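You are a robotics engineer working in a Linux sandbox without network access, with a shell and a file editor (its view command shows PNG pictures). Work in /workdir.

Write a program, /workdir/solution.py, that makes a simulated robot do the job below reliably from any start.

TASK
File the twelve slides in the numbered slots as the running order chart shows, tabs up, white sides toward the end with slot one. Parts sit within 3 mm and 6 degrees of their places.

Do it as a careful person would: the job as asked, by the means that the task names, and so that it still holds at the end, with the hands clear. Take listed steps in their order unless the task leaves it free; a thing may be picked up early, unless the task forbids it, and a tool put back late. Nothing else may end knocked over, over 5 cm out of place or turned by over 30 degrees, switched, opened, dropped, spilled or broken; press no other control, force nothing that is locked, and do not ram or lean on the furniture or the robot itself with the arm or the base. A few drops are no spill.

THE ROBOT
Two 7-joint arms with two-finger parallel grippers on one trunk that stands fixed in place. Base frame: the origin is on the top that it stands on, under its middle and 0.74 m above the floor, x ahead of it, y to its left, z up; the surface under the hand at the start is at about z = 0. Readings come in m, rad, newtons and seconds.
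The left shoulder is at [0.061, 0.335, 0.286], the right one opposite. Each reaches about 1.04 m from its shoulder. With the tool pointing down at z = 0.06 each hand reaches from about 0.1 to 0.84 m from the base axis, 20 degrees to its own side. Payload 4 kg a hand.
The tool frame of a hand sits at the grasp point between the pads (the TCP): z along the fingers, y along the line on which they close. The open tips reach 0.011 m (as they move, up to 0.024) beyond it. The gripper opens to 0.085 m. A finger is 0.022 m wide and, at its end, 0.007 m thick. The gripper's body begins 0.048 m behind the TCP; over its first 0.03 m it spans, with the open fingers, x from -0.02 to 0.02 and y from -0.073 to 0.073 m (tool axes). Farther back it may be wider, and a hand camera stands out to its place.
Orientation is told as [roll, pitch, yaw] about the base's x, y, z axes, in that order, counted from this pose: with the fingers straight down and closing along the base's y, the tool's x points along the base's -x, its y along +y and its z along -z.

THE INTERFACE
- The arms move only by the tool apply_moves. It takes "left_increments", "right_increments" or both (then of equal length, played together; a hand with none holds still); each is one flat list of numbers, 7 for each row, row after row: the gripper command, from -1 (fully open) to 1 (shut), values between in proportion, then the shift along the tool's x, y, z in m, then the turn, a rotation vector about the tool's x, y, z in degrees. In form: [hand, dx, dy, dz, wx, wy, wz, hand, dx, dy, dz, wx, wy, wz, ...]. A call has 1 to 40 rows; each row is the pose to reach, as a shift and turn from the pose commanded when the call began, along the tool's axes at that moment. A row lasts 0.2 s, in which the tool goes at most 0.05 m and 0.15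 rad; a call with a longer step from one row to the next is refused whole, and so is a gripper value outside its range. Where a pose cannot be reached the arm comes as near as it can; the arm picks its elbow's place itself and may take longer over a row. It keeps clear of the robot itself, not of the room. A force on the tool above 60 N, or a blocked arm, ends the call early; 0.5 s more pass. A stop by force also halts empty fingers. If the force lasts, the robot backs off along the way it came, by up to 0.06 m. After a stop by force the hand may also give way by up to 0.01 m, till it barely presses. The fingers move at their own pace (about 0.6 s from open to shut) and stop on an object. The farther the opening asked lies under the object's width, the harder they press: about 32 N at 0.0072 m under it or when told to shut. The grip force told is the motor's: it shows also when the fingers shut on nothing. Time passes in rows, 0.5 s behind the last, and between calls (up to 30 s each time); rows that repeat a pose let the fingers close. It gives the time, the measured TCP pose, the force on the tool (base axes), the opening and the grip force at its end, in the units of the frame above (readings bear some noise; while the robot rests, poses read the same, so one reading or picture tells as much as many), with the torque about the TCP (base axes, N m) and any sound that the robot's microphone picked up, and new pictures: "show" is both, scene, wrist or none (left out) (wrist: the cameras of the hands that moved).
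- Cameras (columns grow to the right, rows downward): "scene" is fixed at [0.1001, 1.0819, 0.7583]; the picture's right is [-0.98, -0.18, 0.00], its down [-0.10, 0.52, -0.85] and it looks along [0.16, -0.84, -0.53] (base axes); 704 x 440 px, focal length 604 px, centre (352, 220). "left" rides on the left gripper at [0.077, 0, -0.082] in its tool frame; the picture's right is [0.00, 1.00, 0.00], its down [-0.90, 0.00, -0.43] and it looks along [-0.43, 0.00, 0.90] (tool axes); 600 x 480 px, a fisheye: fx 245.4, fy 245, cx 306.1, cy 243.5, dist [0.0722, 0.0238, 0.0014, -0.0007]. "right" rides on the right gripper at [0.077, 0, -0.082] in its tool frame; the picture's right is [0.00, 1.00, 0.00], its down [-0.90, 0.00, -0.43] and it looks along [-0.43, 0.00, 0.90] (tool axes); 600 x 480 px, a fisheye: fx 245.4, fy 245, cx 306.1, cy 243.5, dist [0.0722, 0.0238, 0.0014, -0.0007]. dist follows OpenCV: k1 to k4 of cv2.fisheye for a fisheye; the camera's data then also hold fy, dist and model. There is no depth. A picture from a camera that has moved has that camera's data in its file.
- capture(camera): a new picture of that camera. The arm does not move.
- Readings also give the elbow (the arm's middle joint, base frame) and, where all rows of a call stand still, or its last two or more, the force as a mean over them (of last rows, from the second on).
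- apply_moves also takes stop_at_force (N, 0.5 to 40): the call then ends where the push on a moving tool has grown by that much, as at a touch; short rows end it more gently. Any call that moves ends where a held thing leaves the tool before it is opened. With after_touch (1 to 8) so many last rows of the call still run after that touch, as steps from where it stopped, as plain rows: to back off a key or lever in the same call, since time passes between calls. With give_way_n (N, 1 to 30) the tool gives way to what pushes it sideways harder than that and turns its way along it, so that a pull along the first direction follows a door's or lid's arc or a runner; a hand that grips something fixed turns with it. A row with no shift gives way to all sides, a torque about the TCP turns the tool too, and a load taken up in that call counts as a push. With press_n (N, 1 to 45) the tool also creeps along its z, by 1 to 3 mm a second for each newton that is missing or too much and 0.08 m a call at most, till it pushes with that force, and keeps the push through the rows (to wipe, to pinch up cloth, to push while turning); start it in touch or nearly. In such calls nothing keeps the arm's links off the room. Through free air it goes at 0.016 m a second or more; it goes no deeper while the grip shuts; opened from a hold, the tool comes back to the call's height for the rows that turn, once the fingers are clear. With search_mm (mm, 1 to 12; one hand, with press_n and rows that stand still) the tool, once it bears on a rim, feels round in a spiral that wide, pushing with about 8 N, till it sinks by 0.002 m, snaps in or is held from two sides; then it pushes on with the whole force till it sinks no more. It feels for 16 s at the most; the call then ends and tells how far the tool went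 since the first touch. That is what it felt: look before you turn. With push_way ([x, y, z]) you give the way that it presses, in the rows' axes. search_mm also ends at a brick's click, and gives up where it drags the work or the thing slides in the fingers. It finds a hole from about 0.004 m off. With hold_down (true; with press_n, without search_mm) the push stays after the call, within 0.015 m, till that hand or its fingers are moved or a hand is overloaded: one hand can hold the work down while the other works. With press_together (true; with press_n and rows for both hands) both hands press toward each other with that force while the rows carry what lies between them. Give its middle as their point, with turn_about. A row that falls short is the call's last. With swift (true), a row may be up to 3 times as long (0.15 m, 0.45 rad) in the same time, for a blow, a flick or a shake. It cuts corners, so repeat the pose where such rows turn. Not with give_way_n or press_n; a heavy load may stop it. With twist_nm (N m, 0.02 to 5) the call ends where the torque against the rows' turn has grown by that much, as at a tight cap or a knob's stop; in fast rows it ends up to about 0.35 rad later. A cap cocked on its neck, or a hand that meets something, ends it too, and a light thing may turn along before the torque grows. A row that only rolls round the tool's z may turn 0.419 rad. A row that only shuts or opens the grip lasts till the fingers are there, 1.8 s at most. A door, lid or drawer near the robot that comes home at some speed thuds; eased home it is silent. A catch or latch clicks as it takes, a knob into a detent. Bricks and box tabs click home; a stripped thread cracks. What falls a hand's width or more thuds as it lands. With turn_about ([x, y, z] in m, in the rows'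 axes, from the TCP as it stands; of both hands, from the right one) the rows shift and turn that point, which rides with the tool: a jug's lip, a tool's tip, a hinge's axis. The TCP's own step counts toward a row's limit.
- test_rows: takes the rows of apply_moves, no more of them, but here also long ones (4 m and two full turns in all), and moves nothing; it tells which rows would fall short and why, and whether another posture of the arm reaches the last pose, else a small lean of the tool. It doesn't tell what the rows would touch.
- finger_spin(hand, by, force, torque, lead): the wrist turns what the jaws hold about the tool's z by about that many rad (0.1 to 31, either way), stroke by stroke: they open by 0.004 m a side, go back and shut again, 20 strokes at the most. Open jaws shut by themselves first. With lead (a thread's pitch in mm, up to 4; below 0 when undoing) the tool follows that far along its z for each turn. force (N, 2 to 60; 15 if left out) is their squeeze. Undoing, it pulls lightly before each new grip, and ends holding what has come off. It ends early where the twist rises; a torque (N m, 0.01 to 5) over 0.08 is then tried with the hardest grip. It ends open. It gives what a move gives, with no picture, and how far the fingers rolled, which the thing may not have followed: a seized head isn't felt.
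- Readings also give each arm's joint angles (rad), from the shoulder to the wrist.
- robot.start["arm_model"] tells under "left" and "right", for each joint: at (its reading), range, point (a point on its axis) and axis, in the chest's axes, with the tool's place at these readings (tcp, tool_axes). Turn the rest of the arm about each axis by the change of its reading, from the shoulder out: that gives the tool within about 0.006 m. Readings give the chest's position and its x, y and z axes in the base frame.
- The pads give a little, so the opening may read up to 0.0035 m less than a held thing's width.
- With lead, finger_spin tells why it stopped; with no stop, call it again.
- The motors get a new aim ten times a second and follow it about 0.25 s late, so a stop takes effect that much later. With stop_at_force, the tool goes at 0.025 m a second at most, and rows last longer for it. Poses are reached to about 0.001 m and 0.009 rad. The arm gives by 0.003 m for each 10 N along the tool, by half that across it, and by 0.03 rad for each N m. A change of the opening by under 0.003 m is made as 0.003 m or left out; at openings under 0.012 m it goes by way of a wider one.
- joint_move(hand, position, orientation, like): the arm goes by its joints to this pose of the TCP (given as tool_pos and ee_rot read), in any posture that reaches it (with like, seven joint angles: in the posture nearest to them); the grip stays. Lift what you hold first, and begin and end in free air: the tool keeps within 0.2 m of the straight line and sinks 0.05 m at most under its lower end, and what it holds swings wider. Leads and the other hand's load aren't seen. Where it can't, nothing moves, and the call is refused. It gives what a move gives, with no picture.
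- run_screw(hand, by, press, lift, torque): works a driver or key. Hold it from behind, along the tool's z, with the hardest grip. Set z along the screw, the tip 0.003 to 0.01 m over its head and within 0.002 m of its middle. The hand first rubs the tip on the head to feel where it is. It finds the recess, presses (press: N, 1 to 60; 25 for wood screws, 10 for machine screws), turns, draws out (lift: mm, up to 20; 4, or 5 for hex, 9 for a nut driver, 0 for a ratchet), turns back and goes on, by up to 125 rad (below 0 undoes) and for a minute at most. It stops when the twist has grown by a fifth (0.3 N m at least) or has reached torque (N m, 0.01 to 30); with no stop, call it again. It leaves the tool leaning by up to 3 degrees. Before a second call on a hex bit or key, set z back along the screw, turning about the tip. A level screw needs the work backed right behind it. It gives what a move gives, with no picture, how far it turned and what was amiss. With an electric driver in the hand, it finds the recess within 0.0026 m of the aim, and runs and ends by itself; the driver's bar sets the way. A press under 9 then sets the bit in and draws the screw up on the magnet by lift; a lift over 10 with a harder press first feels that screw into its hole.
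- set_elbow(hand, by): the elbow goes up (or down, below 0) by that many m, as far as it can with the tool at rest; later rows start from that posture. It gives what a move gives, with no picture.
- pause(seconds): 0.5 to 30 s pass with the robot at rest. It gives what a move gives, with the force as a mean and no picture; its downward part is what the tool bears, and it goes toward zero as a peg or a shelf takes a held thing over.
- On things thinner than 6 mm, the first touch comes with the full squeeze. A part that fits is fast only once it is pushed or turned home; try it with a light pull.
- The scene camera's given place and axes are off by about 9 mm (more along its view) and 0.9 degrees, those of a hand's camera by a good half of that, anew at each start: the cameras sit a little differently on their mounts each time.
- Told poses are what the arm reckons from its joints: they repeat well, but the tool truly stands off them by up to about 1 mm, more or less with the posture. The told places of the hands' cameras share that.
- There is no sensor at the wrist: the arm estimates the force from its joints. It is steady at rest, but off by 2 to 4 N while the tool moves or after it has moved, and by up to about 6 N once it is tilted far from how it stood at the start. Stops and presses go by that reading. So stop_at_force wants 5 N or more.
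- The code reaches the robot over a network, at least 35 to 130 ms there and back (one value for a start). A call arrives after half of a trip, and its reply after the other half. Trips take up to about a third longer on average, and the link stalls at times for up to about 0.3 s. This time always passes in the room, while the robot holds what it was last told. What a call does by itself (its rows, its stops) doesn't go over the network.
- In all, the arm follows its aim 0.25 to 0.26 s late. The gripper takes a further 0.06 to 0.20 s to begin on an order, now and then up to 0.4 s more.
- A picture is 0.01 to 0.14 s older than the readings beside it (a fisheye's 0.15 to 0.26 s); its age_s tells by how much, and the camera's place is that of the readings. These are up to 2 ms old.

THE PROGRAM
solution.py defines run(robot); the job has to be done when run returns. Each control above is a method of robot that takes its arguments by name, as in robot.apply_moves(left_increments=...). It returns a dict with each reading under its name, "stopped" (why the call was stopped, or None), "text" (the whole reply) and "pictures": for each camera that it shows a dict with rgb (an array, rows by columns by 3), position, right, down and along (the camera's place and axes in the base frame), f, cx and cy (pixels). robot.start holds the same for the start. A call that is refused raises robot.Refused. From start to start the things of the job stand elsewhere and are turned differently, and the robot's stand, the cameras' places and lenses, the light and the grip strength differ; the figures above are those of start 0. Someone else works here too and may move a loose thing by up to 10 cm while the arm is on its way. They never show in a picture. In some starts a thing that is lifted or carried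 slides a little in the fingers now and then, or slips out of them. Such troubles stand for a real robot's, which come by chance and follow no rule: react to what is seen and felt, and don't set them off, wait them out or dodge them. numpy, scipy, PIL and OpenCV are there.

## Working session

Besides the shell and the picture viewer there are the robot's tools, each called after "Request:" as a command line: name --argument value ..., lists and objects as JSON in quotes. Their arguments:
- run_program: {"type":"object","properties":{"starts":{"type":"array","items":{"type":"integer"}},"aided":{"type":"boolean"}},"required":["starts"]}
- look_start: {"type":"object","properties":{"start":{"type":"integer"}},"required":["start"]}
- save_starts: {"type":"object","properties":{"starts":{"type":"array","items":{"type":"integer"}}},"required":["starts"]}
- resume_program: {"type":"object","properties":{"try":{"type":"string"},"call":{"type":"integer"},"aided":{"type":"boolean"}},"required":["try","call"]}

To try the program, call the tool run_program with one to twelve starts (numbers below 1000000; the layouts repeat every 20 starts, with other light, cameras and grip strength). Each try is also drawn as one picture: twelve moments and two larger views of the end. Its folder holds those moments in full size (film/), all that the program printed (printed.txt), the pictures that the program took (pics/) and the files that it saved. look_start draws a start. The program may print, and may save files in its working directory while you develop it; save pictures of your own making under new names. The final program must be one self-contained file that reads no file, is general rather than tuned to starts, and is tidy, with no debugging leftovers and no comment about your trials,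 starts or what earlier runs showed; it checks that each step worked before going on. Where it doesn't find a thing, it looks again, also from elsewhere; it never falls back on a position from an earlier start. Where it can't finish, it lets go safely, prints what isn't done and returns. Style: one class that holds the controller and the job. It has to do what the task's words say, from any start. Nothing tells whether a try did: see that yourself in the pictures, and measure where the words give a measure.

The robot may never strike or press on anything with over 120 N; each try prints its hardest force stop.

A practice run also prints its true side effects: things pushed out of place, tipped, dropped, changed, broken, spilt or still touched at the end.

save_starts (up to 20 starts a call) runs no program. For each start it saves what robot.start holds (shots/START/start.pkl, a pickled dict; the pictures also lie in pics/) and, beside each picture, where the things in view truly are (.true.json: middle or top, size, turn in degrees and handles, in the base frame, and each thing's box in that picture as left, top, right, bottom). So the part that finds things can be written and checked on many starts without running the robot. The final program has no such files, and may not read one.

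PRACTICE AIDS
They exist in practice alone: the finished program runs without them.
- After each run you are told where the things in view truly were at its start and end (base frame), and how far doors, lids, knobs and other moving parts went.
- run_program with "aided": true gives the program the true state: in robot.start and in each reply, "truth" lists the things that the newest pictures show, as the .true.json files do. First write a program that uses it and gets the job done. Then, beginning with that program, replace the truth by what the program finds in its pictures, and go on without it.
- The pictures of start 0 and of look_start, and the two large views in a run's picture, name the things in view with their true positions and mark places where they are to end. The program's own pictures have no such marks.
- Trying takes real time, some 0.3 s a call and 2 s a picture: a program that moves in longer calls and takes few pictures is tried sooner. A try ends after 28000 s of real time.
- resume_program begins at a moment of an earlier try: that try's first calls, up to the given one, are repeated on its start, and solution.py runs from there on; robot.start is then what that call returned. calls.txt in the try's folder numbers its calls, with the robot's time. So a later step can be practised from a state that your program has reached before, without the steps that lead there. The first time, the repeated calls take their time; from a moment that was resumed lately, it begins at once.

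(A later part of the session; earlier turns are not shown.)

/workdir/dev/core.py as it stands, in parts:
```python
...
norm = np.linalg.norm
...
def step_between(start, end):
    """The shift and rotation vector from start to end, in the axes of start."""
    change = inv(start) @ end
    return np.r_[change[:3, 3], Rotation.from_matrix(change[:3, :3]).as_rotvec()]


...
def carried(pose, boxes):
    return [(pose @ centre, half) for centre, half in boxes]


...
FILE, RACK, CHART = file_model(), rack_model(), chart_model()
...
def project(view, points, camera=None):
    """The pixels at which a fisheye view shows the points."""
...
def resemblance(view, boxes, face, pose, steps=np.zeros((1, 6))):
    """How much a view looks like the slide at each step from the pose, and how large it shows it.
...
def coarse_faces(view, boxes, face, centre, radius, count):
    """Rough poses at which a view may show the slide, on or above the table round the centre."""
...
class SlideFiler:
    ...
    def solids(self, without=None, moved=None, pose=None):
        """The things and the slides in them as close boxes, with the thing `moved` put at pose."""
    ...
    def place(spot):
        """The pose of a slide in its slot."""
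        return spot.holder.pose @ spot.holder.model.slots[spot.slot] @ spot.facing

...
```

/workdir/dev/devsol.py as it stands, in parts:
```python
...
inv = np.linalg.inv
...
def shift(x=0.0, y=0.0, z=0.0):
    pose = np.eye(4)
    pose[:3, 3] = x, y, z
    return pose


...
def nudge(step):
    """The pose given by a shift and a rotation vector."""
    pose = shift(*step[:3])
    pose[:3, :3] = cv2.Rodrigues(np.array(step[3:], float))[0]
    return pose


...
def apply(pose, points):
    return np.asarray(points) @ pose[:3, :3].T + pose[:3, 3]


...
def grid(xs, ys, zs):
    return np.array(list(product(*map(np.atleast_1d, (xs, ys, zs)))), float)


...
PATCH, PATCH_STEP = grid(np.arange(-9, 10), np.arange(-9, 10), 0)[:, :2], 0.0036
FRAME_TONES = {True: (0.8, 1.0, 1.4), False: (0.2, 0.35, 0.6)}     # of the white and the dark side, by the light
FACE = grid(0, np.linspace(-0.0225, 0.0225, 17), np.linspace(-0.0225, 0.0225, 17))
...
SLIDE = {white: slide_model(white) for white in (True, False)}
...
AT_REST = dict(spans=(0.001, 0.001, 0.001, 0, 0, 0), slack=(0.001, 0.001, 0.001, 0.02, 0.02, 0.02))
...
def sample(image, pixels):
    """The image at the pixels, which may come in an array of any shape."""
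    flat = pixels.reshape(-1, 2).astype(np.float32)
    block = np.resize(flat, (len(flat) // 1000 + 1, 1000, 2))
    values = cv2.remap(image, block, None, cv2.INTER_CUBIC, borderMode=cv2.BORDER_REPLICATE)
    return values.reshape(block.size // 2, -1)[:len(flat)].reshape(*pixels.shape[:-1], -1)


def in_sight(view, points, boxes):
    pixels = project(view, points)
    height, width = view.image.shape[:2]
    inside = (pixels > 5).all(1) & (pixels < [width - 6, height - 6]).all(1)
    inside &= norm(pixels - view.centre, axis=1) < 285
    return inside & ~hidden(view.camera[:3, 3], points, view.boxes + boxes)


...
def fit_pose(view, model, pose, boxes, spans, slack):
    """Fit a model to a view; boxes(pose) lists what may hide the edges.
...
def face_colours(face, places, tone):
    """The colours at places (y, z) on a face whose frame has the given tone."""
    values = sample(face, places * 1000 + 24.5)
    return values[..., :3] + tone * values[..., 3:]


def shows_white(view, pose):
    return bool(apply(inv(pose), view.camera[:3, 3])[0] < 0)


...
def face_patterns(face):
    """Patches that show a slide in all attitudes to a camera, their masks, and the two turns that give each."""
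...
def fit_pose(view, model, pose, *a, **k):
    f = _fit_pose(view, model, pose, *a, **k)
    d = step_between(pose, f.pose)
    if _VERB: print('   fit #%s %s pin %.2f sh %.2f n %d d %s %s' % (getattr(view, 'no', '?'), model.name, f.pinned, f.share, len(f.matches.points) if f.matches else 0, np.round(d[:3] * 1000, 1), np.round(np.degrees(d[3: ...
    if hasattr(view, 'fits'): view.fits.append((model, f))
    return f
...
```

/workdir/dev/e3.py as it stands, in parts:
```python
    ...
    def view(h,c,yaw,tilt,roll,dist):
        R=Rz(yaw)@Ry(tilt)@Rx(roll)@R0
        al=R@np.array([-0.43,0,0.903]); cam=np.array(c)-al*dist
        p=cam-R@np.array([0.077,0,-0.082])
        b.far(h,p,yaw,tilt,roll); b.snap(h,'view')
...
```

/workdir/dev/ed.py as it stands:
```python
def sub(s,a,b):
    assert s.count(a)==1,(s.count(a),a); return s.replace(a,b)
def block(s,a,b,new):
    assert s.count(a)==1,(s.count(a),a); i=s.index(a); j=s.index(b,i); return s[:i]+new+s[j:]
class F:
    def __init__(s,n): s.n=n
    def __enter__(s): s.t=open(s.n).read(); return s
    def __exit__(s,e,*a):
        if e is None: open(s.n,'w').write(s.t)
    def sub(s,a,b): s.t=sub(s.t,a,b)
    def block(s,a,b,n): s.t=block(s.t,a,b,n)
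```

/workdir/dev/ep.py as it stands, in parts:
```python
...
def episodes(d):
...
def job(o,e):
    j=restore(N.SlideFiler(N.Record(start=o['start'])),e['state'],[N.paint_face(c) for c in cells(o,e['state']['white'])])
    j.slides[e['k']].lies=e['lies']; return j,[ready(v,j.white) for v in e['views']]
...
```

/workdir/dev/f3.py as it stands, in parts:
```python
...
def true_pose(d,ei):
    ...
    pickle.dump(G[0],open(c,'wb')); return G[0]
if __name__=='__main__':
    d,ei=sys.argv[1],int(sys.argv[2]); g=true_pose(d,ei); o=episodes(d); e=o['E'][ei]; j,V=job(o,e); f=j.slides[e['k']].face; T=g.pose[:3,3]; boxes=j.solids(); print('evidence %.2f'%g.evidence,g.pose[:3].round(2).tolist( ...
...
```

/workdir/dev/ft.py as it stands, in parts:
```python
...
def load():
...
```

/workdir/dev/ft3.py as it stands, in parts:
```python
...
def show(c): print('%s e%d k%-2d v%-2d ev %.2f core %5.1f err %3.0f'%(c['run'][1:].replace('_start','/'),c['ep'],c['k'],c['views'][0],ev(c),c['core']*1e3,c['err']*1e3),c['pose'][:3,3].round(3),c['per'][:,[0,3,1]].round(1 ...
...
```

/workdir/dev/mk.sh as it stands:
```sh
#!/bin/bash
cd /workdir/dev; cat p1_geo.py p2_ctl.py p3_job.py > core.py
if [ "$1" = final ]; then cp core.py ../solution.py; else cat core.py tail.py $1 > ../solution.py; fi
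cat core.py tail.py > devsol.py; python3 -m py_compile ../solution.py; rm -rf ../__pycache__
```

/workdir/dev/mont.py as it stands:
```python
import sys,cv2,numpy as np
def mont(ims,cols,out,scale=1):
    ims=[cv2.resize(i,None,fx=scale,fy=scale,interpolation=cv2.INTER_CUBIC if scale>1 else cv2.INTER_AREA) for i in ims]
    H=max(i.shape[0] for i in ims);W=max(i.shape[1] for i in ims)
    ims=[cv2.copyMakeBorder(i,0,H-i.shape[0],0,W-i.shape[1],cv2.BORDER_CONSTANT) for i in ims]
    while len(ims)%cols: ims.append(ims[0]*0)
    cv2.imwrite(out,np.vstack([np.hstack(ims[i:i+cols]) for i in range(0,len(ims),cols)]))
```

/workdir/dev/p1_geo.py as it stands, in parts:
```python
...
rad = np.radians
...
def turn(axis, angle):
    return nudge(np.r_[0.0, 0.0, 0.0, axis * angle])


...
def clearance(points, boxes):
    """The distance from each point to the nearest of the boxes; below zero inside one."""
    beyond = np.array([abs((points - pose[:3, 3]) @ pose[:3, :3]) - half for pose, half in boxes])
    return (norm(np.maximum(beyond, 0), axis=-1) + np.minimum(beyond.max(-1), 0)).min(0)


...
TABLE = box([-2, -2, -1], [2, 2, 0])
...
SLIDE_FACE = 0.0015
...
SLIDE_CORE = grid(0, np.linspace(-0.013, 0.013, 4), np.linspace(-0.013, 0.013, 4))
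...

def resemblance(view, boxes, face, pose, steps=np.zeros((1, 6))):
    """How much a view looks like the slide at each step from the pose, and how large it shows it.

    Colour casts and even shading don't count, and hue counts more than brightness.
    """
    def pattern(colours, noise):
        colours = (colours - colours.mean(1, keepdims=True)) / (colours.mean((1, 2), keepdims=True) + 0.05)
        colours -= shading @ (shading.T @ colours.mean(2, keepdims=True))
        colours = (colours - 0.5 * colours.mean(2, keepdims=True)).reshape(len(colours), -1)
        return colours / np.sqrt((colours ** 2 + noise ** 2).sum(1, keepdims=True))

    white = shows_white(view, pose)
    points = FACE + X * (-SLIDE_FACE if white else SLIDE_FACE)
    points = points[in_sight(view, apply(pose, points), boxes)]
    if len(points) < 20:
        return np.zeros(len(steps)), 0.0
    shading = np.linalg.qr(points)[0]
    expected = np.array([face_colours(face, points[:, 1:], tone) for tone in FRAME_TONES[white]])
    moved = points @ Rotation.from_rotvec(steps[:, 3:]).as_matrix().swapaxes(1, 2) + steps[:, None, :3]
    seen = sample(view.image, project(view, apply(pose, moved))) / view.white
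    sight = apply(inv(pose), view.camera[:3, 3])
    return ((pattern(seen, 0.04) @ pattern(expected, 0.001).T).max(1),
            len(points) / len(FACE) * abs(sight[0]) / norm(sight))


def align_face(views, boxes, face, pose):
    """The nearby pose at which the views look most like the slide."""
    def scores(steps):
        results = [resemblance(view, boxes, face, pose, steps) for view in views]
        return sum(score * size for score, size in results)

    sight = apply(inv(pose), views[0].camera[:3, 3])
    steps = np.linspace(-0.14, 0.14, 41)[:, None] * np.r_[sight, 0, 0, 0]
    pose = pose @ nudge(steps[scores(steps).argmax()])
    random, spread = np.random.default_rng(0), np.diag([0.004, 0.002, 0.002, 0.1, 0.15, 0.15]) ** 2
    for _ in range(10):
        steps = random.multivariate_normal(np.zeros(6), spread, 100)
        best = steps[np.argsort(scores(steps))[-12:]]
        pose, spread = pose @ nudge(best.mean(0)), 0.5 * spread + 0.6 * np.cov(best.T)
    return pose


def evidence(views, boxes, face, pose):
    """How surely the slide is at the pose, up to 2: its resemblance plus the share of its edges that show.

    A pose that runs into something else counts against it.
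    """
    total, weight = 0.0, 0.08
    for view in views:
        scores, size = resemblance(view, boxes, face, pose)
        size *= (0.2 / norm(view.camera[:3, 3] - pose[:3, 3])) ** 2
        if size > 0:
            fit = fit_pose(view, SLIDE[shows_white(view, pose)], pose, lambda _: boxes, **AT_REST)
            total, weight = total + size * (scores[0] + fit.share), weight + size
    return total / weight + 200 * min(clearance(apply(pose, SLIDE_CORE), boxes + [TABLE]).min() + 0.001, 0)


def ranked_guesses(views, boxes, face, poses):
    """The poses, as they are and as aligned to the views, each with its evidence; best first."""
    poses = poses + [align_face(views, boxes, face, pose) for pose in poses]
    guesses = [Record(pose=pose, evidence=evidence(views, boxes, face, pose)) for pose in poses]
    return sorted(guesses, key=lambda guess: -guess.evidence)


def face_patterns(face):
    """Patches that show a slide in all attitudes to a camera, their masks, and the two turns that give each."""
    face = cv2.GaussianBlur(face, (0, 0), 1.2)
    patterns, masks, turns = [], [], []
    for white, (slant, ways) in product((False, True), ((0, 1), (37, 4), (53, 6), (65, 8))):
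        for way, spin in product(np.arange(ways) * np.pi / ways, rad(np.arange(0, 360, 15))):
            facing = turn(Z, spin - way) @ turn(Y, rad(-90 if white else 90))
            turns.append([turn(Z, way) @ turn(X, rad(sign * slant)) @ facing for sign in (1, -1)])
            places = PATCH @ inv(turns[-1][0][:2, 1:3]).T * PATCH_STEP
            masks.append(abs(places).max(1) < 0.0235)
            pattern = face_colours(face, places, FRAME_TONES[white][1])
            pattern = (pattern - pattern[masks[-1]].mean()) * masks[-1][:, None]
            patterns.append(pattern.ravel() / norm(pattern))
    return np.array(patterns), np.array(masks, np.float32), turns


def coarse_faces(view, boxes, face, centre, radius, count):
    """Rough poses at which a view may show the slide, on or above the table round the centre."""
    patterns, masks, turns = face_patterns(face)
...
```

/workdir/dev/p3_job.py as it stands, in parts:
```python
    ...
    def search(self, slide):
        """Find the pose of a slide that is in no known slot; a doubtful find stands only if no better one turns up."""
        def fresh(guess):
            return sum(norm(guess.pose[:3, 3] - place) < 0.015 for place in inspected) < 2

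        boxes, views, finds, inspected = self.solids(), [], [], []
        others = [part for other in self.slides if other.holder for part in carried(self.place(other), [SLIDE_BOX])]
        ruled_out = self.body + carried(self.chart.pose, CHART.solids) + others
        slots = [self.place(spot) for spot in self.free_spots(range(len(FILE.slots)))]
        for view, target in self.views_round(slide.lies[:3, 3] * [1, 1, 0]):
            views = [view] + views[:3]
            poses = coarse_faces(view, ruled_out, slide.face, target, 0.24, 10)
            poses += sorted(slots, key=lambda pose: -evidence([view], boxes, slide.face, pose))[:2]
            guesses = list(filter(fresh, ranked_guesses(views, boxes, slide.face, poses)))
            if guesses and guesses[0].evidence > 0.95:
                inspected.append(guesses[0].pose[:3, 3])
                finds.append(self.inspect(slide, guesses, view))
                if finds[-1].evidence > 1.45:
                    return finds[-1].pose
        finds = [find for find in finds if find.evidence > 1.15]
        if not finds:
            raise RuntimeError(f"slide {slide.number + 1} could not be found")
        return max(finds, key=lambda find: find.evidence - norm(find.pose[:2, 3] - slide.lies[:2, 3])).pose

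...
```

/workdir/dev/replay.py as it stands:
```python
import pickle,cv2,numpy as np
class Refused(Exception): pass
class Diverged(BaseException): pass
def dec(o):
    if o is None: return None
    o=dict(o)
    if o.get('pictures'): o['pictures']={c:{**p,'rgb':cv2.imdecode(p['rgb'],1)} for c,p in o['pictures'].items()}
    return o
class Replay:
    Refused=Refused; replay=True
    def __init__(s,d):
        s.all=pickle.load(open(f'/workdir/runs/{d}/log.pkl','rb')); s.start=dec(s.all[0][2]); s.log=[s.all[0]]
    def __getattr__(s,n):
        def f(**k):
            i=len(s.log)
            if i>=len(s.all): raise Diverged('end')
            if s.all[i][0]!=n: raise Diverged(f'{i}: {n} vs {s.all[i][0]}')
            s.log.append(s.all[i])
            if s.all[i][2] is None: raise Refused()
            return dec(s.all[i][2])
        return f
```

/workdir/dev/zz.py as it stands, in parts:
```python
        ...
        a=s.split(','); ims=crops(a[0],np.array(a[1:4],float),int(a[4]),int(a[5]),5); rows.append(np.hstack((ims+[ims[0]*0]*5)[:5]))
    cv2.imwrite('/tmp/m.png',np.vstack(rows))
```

```bash
cd /workdir/dev && cat > bm0.py <<'E'
# benchmark cases: (run, episode, view index, slide, true pose, kind)
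from f3 import *
import glob
rng=np.random.default_rng(0); B=[]
for f in sorted(glob.glob('cache/ep_*.pkl')):
    d=f[9:-4]; o=episodes(d)
    for ei,e in enumerate(o['E']):
        j,V=job(o,e); T=np.array(e['true']['centre']); flat=T[2]<.003; boxes=j.solids()
        if e['found'] is not None and N.norm(e['found'][:3,3]-T)<.004: p=e['found']
        else:
            try: p=true_pose(d,ei).pose
            except Exception as x: print('no pose',d,ei); p=None
        if p is not None:
            ok=[i for i,v in enumerate(V) if N.resemblance(v,boxes,j.slides[0].face,p)[1]>.42 and N.norm(v.camera[:3,3]-T)<.33]
            if not flat: ok=[i for i in ok if N.norm(V[i].camera[:3,3]-T)>.215] or ok
            B+=[(d,ei,i,e['k'],p,'flat' if flat else 'odd') for i in (ok[:1] if flat and ei%2==0 else [] if flat else ok[:7])]
        S=[(i,x.number,j.place(x)) for i,v in enumerate(V[:8]) for x in j.slides if x.holder and x.holder is not j.file and .18<N.norm(v.camera[:3,3]-j.place(x)[:3,3])<.3 and N.resemblance(v,j.solids(x),x.face,j.place(x))[1]>.45]
        S.sort(key=lambda s:rng.uniform()-.5*(s[1] in (0,3,8,9,10)))
        B+=[(d,ei,i,k,p,'rack') for i,k,p in S[:1]]
        for v in V: v.image=None
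pickle.dump(B,open('cache/bm.pkl','wb'))
from collections import Counter; print(Counter(b[5] for b in B),Counter(b[3] for b in B))
E
time python3 bm0.py; cat > bm.py <<'E'
from ep import *
import time,importlib
from multiprocessing import Pool
B=pickle.load(open('cache/bm.pkl','rb')); M=importlib.import_module(sys.argv[1]); KW=eval('dict(%s)'%(sys.argv[2] if len(sys.argv)>2 else '')); _O={}
def one(b):
    d,ei,i,k,p,kind=b
    if (d,ei) not in _O: _O.clear(); o=episodes(d); _O[d,ei]=job(o,o['E'][ei])
    j,V=_O[d,ei]; v=V[i]; T=p[:3,3]; others=[q for y in j.slides if y.holder and y.number!=k for q in N.carried(j.place(y),[N.SLIDE_BOX])]
    ruled=j.body+N.carried(j.chart.pose,N.CHART.solids)+others; t=time.time()
    P=M.coarse_faces(v,ruled,j.slides[k].face,T*[1,1,0]+[.03,.02,0],.24,40,**KW); t=time.time()-t; px=N.project(v,T[None])[0]
    hit=[n//2 for n,q in enumerate(P) if N.norm(N.project(v,q[None,:3,3])[0]-px)<6 and N.norm(N.step_between(q,p)[3:])<.45]
    return (hit+[99])[0],t
if __name__=='__main__':
    R=Pool(2).map(one,B,chunksize=4); r=np.array([x[0] for x in R]); K=np.array([b[5] for b in B])
    print(sys.argv[1:],'t %.1f'%np.mean([x[1] for x in R]),*['%s n%d top1 %d top10 %d top40 %d |'%(k,(K==k).sum(),(r[K==k]<1).sum(),(r[K==k]<10).sum(),(r[K==k]<40).sum()) for k in ('flat','odd','rack')])
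    print('  missed',[(b[0][1:].replace('_start','/'),b[1],b[2],b[3],int(x)) for b,x in zip(B,r) if x>=10 and b[5]!='rack'])
E
export OMP_NUM_THREADS=1 OPENBLAS_NUM_THREADS=1; time python3 bm.py devsol
```

```text
Counter({'odd': 37, 'rack': 25, 'flat': 17}) Counter({3: 16, 1: 11, 9: 11, 0: 10, 5: 9, 10: 7, 2: 6, 6: 3, 11: 3, 8: 2, 4: 1})
['devsol'] t 2.1 flat n17 top1 6 top10 7 top40 7 | odd n37 top1 10 top10 12 top40 13 | rack n25 top1 8 top10 10 top40 10 |
  missed [('14/0', 2, 0, 1, 99), ('14/1', 0, 0, 0, 99), ('14/1', 2, 1, 1, 99), ('14/1', 2, 5, 1, 99), ('14/1', 2, 7, 1, 99), ('15/1', 0, 0, 0, 99), ('15/1', 2, 2, 1, 99), ('15/1', 2, 3, 1, 99), ('15/2', 0, 0, 0, 99), ('15/2', 2, 1, 1, 99), ('15/5', 0, 0, 0, 99), ('15/5', 2, 0, 1, 99), ('15/5', 5, 0, 3, 99), ('15/5', 5, 7, 3, 99), ('15/5', 5, 15, 3, 99), ('15/5', 5, 21, 3, 99), ('15/8', 0, 0, 0, 99), ('16/41', 0, 10, 0, 99), ('17/54', 2, 0, 4, 99), ('17/54', 4, 0, 5, 99), ('17/54', 6, 0, 9, 99), ('17/54', 9, 0, 10, 99), ('17/54', 9, 2, 10, 99), ('17/54', 9, 6, 10, 99), ('17/54', 9, 7, 10, 99), ('17/54', 9, 8, 10, 99), ('17/54', 9, 14, 10, 99), ('17/54', 9, 15, 10, 20), ('17/55', 0, 0, 3, 99), ('17/55', 0, 6, 3, 99), ('17/55', 0, 7, 3, 99), ('17/55', 0, 8, 3, 99), ('17/55', 0, 15, 3, 99), ('17/55', 0, 17, 3, 99), ('17/55', 0, 20, 3, 99)]
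real	0m43.514s
user	0m43.070s
sys	0m0.564s

real	1m28.945s
user	2m33.447s
sys	0m6.544s
```

```bash
cd /workdir/dev && python3 - <<'E'
from ed import F
with F('bm.py') as f:
    f.sub('''if N.norm(N.project(v,q[None,:3,3])[0]-px)<6 and N.norm(N.step_between(q,p)[3:])<.45]''','''if N.norm(N.project(v,N.apply(q,C))-N.project(v,N.apply(p,C)),axis=1).mean()<7 and N.shows_white(v,p)==N.shows_white(v,q)]''')
    f.sub('def one(b):','C=N.grid(0,[-.02,.02],[-.02,.02])\ndef one(b):')
E
cat > cf1.py <<'E'
from devsol import *
def detail(colours, basis):
    """Colours at the face's points, less their even shading, with hue counting more than brightness."""
    colours = colours - colours.mean(-2, keepdims=True)
    grey = colours.mean(-1)
    colours -= (0.5 * (grey + grey @ basis @ basis.T))[..., None]
    return colours.reshape(*colours.shape[:-2], -1)

def settle(view, face, white, frames, its=7, tb=1.3, ib=1.1):
    """frames (n,3,3): centre, y axis, z axis"""
    image = cv2.GaussianBlur(np.float32(view.image / view.white), (0, 0), ib)
    face = cv2.GaussianBlur(face, (0, 0), tb)
    places, tone = FACE[:, 1:], FRAME_TONES[white][1]
    terms = np.c_[np.ones(len(places)), places]
    basis = np.linalg.qr(terms)[0]
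    looks = np.array([face_colours(face, places, t) for t in FRAME_TONES[white]])
    slopes = [(face_colours(face, places + d, tone) - face_colours(face, places - d, tone)) / 0.002 for d in 0.001 * np.eye(2)]
    model = np.array([looks[1], looks[2] - looks[1]] + [term[:, None] * slope for term in terms.T for slope in slopes])
    solver = np.linalg.pinv(detail(model, basis))
    expected = detail(looks, basis); expected /= norm(expected, axis=1, keepdims=True)
    for i in range(its + 1):
        colours = sample(image, project(view, terms @ frames))
        seen = detail(colours, basis)
        if i == its: break
        c = seen @ solver
        warp = (c[:, 2:] / np.maximum(c[:, :1], 0.05)).reshape(-1, 3, 2)
        warp /= np.maximum(abs(warp / [[0.003], [0.15], [0.15]]).max((1, 2), keepdims=True), 1)
        frames = frames - warp @ frames[:, 1:]
    noise = 0.04 * (colours.mean((1, 2)) + 0.05)
    return frames, (seen @ expected.T).max(1) / np.sqrt((seen ** 2).sum(1) + seen.shape[1] * noise ** 2)

def coarse_faces(view, boxes, face, centre, radius, count, top=1500, poly=1, lum=0.5, its=7, tb=1.3, ib=1.1, pen=25):
    patterns, masks, turns = face_patterns(face)
    um, inverse = np.unique(masks, axis=0, return_inverse=True)
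    x, y = PATCH.T
    terms = np.array([x * 0 + 1, x, y, x * x, y * y, x * y][:[1, 3, 6][poly]]).T
    bases = np.array([np.linalg.qr(m[:, None] * terms)[0] for m in um], np.float32)
    P = patterns.reshape(len(masks), -1, 3)
    P = P - (1 - lum) * P.mean(2, keepdims=True)
    if poly: P = P - bases[inverse] @ (bases[inverse].swapaxes(1, 2) @ P.mean(2, keepdims=True))
    P = P.reshape(len(P), -1); P = np.float32(P / norm(P, axis=1, keepdims=True))
    span = np.arange(-radius, radius, PATCH_STEP)
    points = grid(centre[0] + span, centre[1] + span, [0.005, 0.05])
    points = points[(norm(points[:, :2] - centre[:2], axis=1) < radius) & in_sight(view, points, boxes)]
    sights, pixels = apply(inv(view.camera), points), project(view, points)
    scales = PATCH_STEP * view.focal[0] * 2 / (norm(sights, axis=1) + sights[:, 2])     # pixels to a step
    levels, areas, peaks = np.round(np.log(scales) / 0.12), 3 * masks.sum(1), []
    for level in np.unique(levels):
        part, scale = np.flatnonzero(levels == level), np.exp(0.12 * level)
        image = cv2.GaussianBlur(np.float32(view.image / view.white), (0, 0), 0.35 * scale)
        image -= (1 - lum) * image.mean(2, keepdims=True)
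        patches = sample(image, pixels[part, None] + scale * PATCH)
        even = ((patches.sum(2) @ bases.swapaxes(0, 1).reshape(len(PATCH), -1)).reshape(len(part), len(um), -1) ** 2).sum(2) / 3
        spreads = ((patches ** 2).sum(2) @ um.T - even)[:, inverse] + 0.003 * lum ** 2 * areas
        scores = patches.reshape(len(part), -1) @ P.T / np.sqrt(spreads) * areas / (areas + pen)
        peaks += zip(scores.max(1), scores.argmax(1), part)
    peaks = sorted(peaks, reverse=True)[:top]
    if its == 0: R = [(s, p, k) for s, p, k in peaks]
    found = []
    for white in (False, True):
        part = [(p, k) for _, p, k in peaks if (p >= len(turns) // 2) == white]
        if not part: continue
        poses = np.array([view.camera @ nudge(np.r_[sights[k], np.cross(Z, sights[k]) / (norm(sights[k, :2]) + 1e-9) * np.arctan2(norm(sights[k, :2]), sights[k, 2])]) @ turns[p][0] for p, k in part])
        frames = poses[:, :3, [3, 1, 2]].swapaxes(1, 2).copy()
        rays = frames[:, :1] - view.camera[:3, 3]; rays /= norm(rays, axis=2, keepdims=True)
        frames[:, 1:] -= (frames[:, 1:] @ rays.swapaxes(1, 2)) @ rays
        frames, scores = settle(view, face, white, frames, its, tb, ib)
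        found += zip(scores, frames, [white] * len(part))
    poses, taken = [], []
    for score, frame, white in sorted(found, key=lambda f: -f[0]):
        if len(taken) >= count: break
        sight = frame[0] - view.camera[:3, 3]; ray = sight / norm(sight)
        axes = frame[1:] - np.outer(frame[1:] @ ray, ray)
        u, s, _ = np.linalg.svd(axes)
        place = view.camera[:3, 3] + sight / s[0]; px = project(view, frame[None, 0])[0]
        if not (-0.025 < place[2] < 0.11 and s[1] / s[0] > 0.28) or any(norm(px - t) < 6 for t in taken): continue
        taken.append(px)
        for sign in (1, -1):
            a, b = axes / s[0] + sign * np.sqrt(1 - (s[1] / s[0]) ** 2) * np.outer(u[:, 1], ray)
            pose = shift(*place); pose[:3, :3] = np.array([np.cross(a, b), a, b]).T; poses.append(pose)
    return poses
E
export OMP_NUM_THREADS=1 OPENBLAS_NUM_THREADS=1; python3 bm.py devsol | cut -c1-200; python3 bm.py cf1 | cut -c1-600;  python3 bm.py cf1 poly=2 | cut -c1-600
```

```text
['devsol'] t 3.6 flat n17 top1 10 top10 11 top40 11 | odd n37 top1 9 top10 11 top40 12 | rack n25 top1 9 top10 11 top40 11 |
  missed [('14/0', 2, 0, 1, 99), ('14/1', 0, 0, 0, 99), ('14/1', 2, 1, 1, 99), ('14/1', 2, 5, 1, 99), ('14/1', 2, 7, 1, 99), ('15/1', 2, 2, 1, 99), ('15/1', 2, 3, 1, 99), ('15/2', 0, 0, 0, 99), ('15/2
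['cf1'] t 4.0 flat n17 top1 13 top10 13 top40 13 | odd n37 top1 18 top10 21 top40 24 | rack n25 top1 12 top10 12 top40 14 |
  missed [('14/0', 2, 0, 1, 99), ('14/1', 0, 0, 0, 99), ('14/1', 2, 1, 1, 99), ('14/1', 2, 5, 1, 30), ('14/1', 2, 7, 1, 99), ('15/1', 2, 3, 1, 99), ('15/5', 0, 0, 0, 99), ('15/5', 5, 3, 3, 99), ('15/5', 5, 7, 3, 99), ('15/5', 5, 15, 3, 99), ('16/41', 0, 10, 0, 99), ('17/54', 6, 0, 9, 99), ('17/54', 9, 0, 10, 28), ('17/54', 9, 2, 10, 11), ('17/54', 9, 6, 10, 99), ('17/55', 0, 0, 3, 99), ('17/55', 0, 7, 3, 99), ('17/55', 0, 8, 3, 99), ('17/55', 0, 17, 3, 99), ('17/55', 0, 20, 3, 99)]
['cf1', 'poly=2'] t 3.1 flat n17 top1 13 top10 14 top40 14 | odd n37 top1 20 top10 27 top40 29 | rack n25 top1 11 top10 12 top40 13 |
  missed [('14/0', 2, 0, 1, 99), ('14/1', 0, 0, 0, 99), ('14/1', 2, 1, 1, 99), ('14/1', 2, 5, 1, 99), ('14/1', 2, 7, 1, 99), ('15/5', 0, 0, 0, 99), ('15/5', 5, 7, 3, 99), ('16/41', 0, 10, 0, 22), ('17/54', 9, 0, 10, 15), ('17/54', 9, 6, 10, 99), ('17/55', 0, 7, 3, 99), ('17/55', 0, 17, 3, 99), ('17/55', 0, 20, 3, 99)]
```

```bash
cd /workdir/dev && cat > bv.py <<'E'
from ep import *
import importlib
B=pickle.load(open('cache/bm.pkl','rb')); M=importlib.import_module(sys.argv[1]); KW=eval('dict(%s)'%sys.argv[2]); ims=[]
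C=N.grid(0,[-.025,.025],[-.025,.025])[[0,1,3,2]]
for n in eval(sys.argv[3]):
    d,ei,i,k,p,kind=B[n]; o=episodes(d); j,V=job(o,o['E'][ei]); v=V[i]; T=p[:3,3]; others=[q for y in j.slides if y.holder and y.number!=k for q in N.carried(j.place(y),[N.SLIDE_BOX])]
    ruled=j.body+N.carried(j.chart.pose,N.CHART.solids)+others
    P=M.coarse_faces(v,ruled,j.slides[k].face,T*[1,1,0]+[.03,.02,0],.24,10,**KW); im=np.clip(v.image[...,::-1],0,255).astype(np.uint8).copy()
    for r,q in enumerate(P[::2]): c=N.project(v,N.apply(q,C)).round().astype(int); cv2.polylines(im,[c],True,(0,255,255) if r else (0,0,255),1)
    c=N.project(v,N.apply(p,C*1.3)).round().astype(int); cv2.polylines(im,[c],True,(0,255,0),1); cv2.putText(im,'%d k%d res %.2f'%(n,k,N.resemblance(v,j.solids(j.slides[k]),j.slides[k].face,p)[0][0]),(90,20),0,.6,(0,255,255),2); ims.append(im[:380,60:540])
from mont import mont; mont(ims,4,'/tmp/m.png')
E
sed -i "s/print('  missed',.*/print('  missed',[(n,b[5][0],int(x)) for n,(b,x) in enumerate(zip(B,r)) if x>=10])/" bm.py; export OMP_NUM_THREADS=1 OPENBLAS_NUM_THREADS=1; python3 bm.py cf1 poly=2,top=4000 | tee /tmp/o; python3 bv.py cf1 poly=2,top=4000 "[m[0] for m in $(grep missed /tmp/o | cut -c10-) if m[1]!='o'][:12]"
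```

```text
['cf1', 'poly=2,top=4000'] t 4.4 flat n17 top1 13 top10 14 top40 14 | odd n37 top1 20 top10 27 top40 28 | rack n25 top1 12 top10 12 top40 13 |
  missed [(1, 'r', 99), (2, 'f', 99), (5, 'r', 99), (6, 'f', 99), (8, 'r', 99), (9, 'o', 99), (10, 'o', 99), (11, 'o', 99), (13, 'r', 99), (15, 'r', 99), (17, 'r', 99), (18, 'r', 99), (21, 'r', 99), (32, 'f', 99), (33, 'r', 21), (38, 'o', 99), (43, 'r', 99), (48, 'o', 99), (53, 'r', 99), (55, 'r', 99), (57, 'r', 99), (64, 'o', 26), (66, 'o', 99), (73, 'o', 99), (76, 'o', 99), (77, 'o', 99)]
```

View /tmp/m.png

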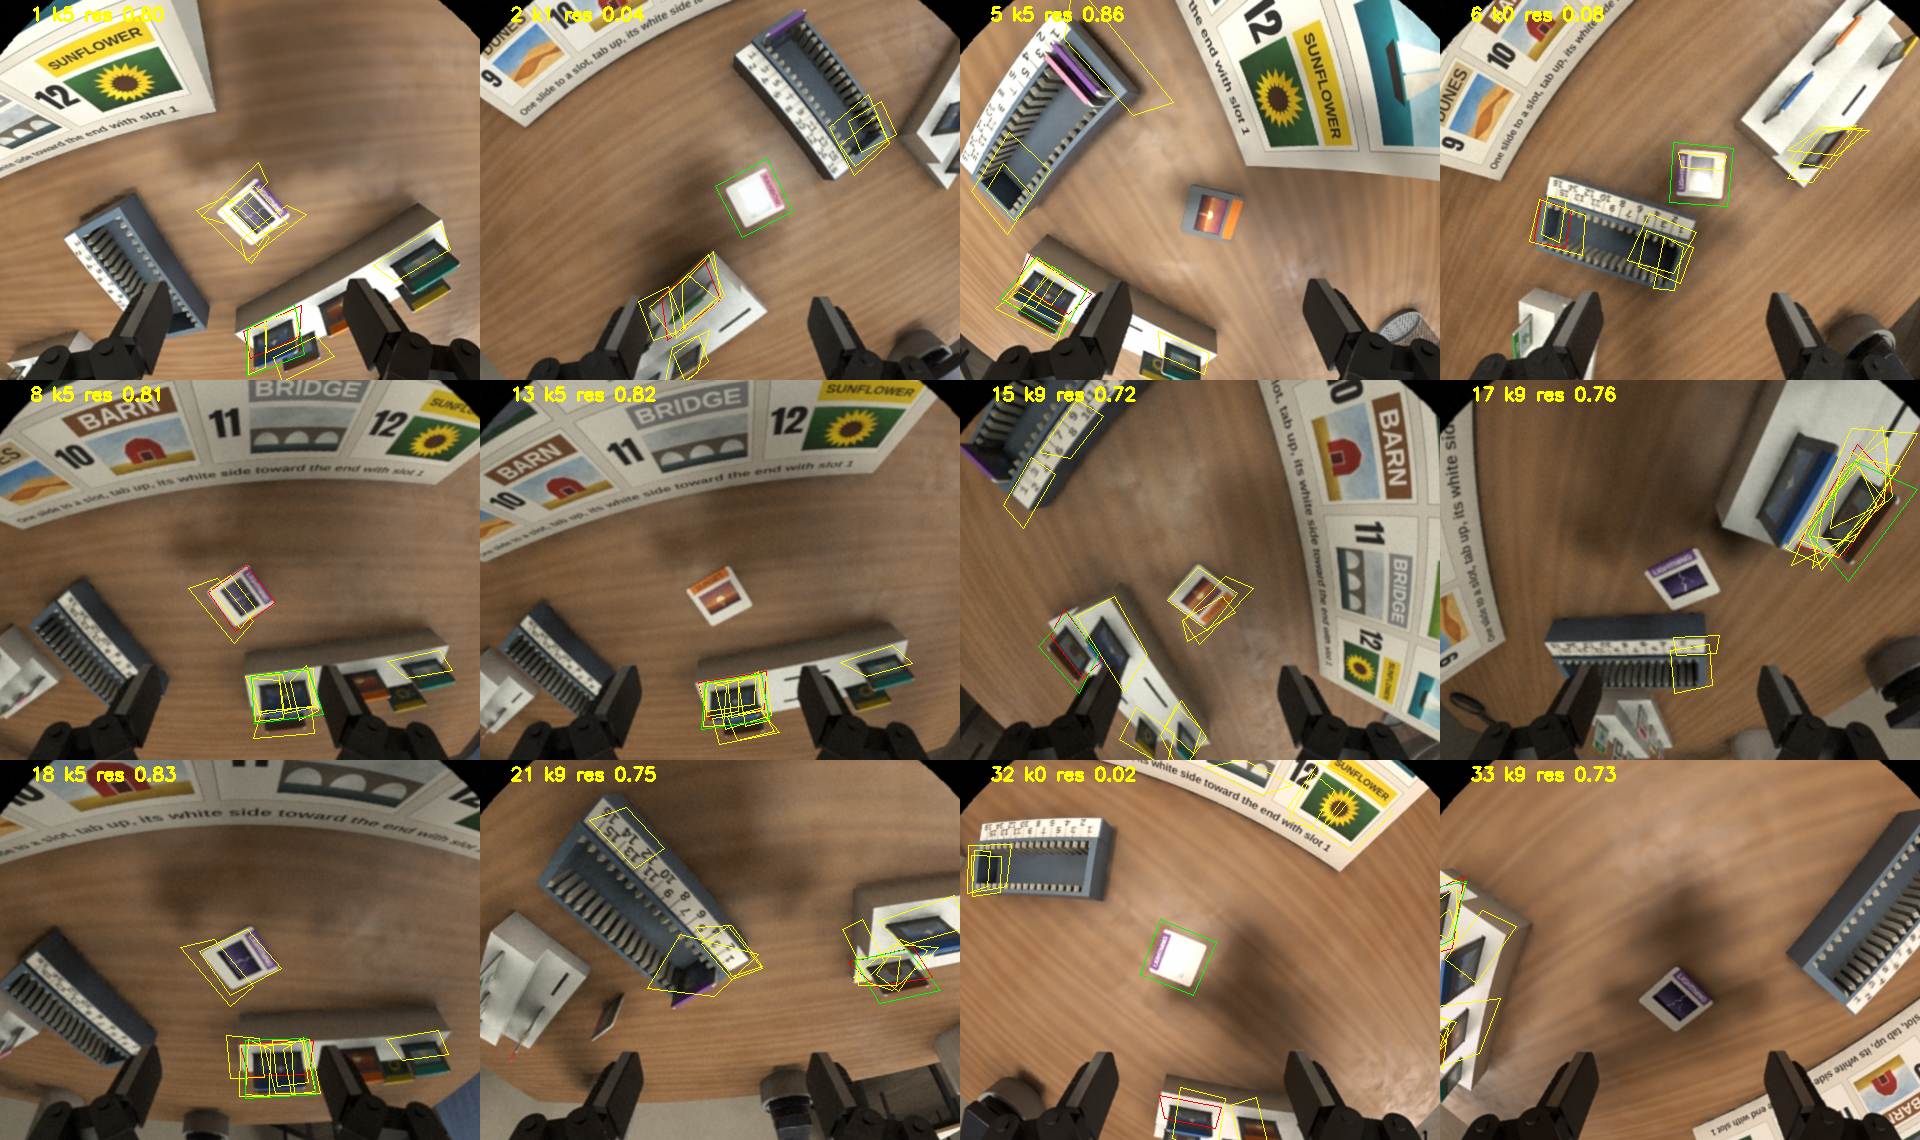

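```bash
cd /workdir/dev && cat > cf2.py <<'E'
from devsol import *
import cf1,devsol
devsol._VERB=False
def coarse_faces(view, boxes, face, centre, radius, count, pre=50, **k):
    P=cf1.coarse_faces(view, boxes, face, centre, radius, pre, **{'poly':2,**k}); R=[]
    for a,b in zip(P[::2],P[1::2]):
        s=[resemblance(view,boxes,face,p) for p in (a,b)]; p=(a,b)[int(s[1][0][0]>s[0][0][0])]; sc,size=max(s,key=lambda x:x[0][0])
        sh=fit_pose(view, SLIDE[shows_white(view, p)], p, lambda _: boxes, **AT_REST).share if size else 0
        R.append(((sc[0]+sh)*size/(size+.08),a,b))
    return [p for r in sorted(R,key=lambda r:-r[0]) for p in r[1:]]
E
python3 - <<'E'
from ed import F
with F('bm.py') as f:
    f.sub("B=pickle.load(open('cache/bm.pkl','rb'));","B=[b for b in pickle.load(open('cache/bm.pkl','rb')) if b[5]=='odd'];")
    f.block("    print(sys.argv[1:],","    print('  missed'","    print(sys.argv[1:],'t %.1f'%np.mean([x[1] for x in R]),[int((r<n).sum()) for n in (1,3,6,10,40)],end='')\n")
    f.sub("[(n,b[5][0],int(x)) for n,(b,x) in enumerate(zip(B,r)) if x>=10]","' '.join('%s.%d:%d'%(b[0][9:],b[1],x) for b,x in zip(B,r) if x>=6)")
E
export OMP_NUM_THREADS=1 OPENBLAS_NUM_THREADS=1; for o in "top=1500" "top=1500,lum=0.3" "top=1500,its=12" "top=1500,tb=0.7,ib=0.7" "top=1500,tb=2,ib=1.6" "top=1500,pen=80"; do python3 bm.py cf2 $o; done
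```

```text
['cf2', 'top=1500'] t 4.6 [25, 26, 27, 29, 29]  missed 1.2:99 1.2:99 1.2:99 5.5:99 41.0:6 54.9:99 55.0:6 55.0:99 55.0:99 55.0:99
['cf2', 'top=1500,lum=0.3'] t 4.5 [24, 26, 29, 29, 29]  missed 1.2:99 1.2:99 5.5:99 54.9:99 55.0:99 55.0:99 55.0:99 55.0:99
['cf2', 'top=1500,its=12'] t 4.9 [24, 25, 26, 27, 27]  missed 1.2:99 1.2:99 1.2:99 5.5:99 41.0:9 54.9:99 55.0:99 55.0:99 55.0:99 55.0:99 55.0:99
['cf2', 'top=1500,tb=0.7,ib=0.7'] t 4.1 [25, 26, 26, 28, 28]  missed 1.2:99 1.2:99 1.2:99 5.5:99 5.5:99 41.0:6 54.9:99 55.0:7 55.0:99 55.0:99 55.0:99
['cf2', 'top=1500,tb=2,ib=1.6'] t 4.1 [22, 23, 23, 23, 24]  missed 1.2:99 1.2:99 1.2:99 1.2:99 5.5:99 41.0:99 54.9:99 55.0:99 55.0:99 55.0:99 55.0:99 55.0:16 55.0:99 55.0:99
['cf2', 'top=1500,pen=80'] t 4.4 [24, 26, 27, 27, 27]  missed 1.2:99 1.2:99 1.2:99 5.5:99 54.9:99 55.0:99 55.0:99 55.0:99 55.0:99 55.0:99
```

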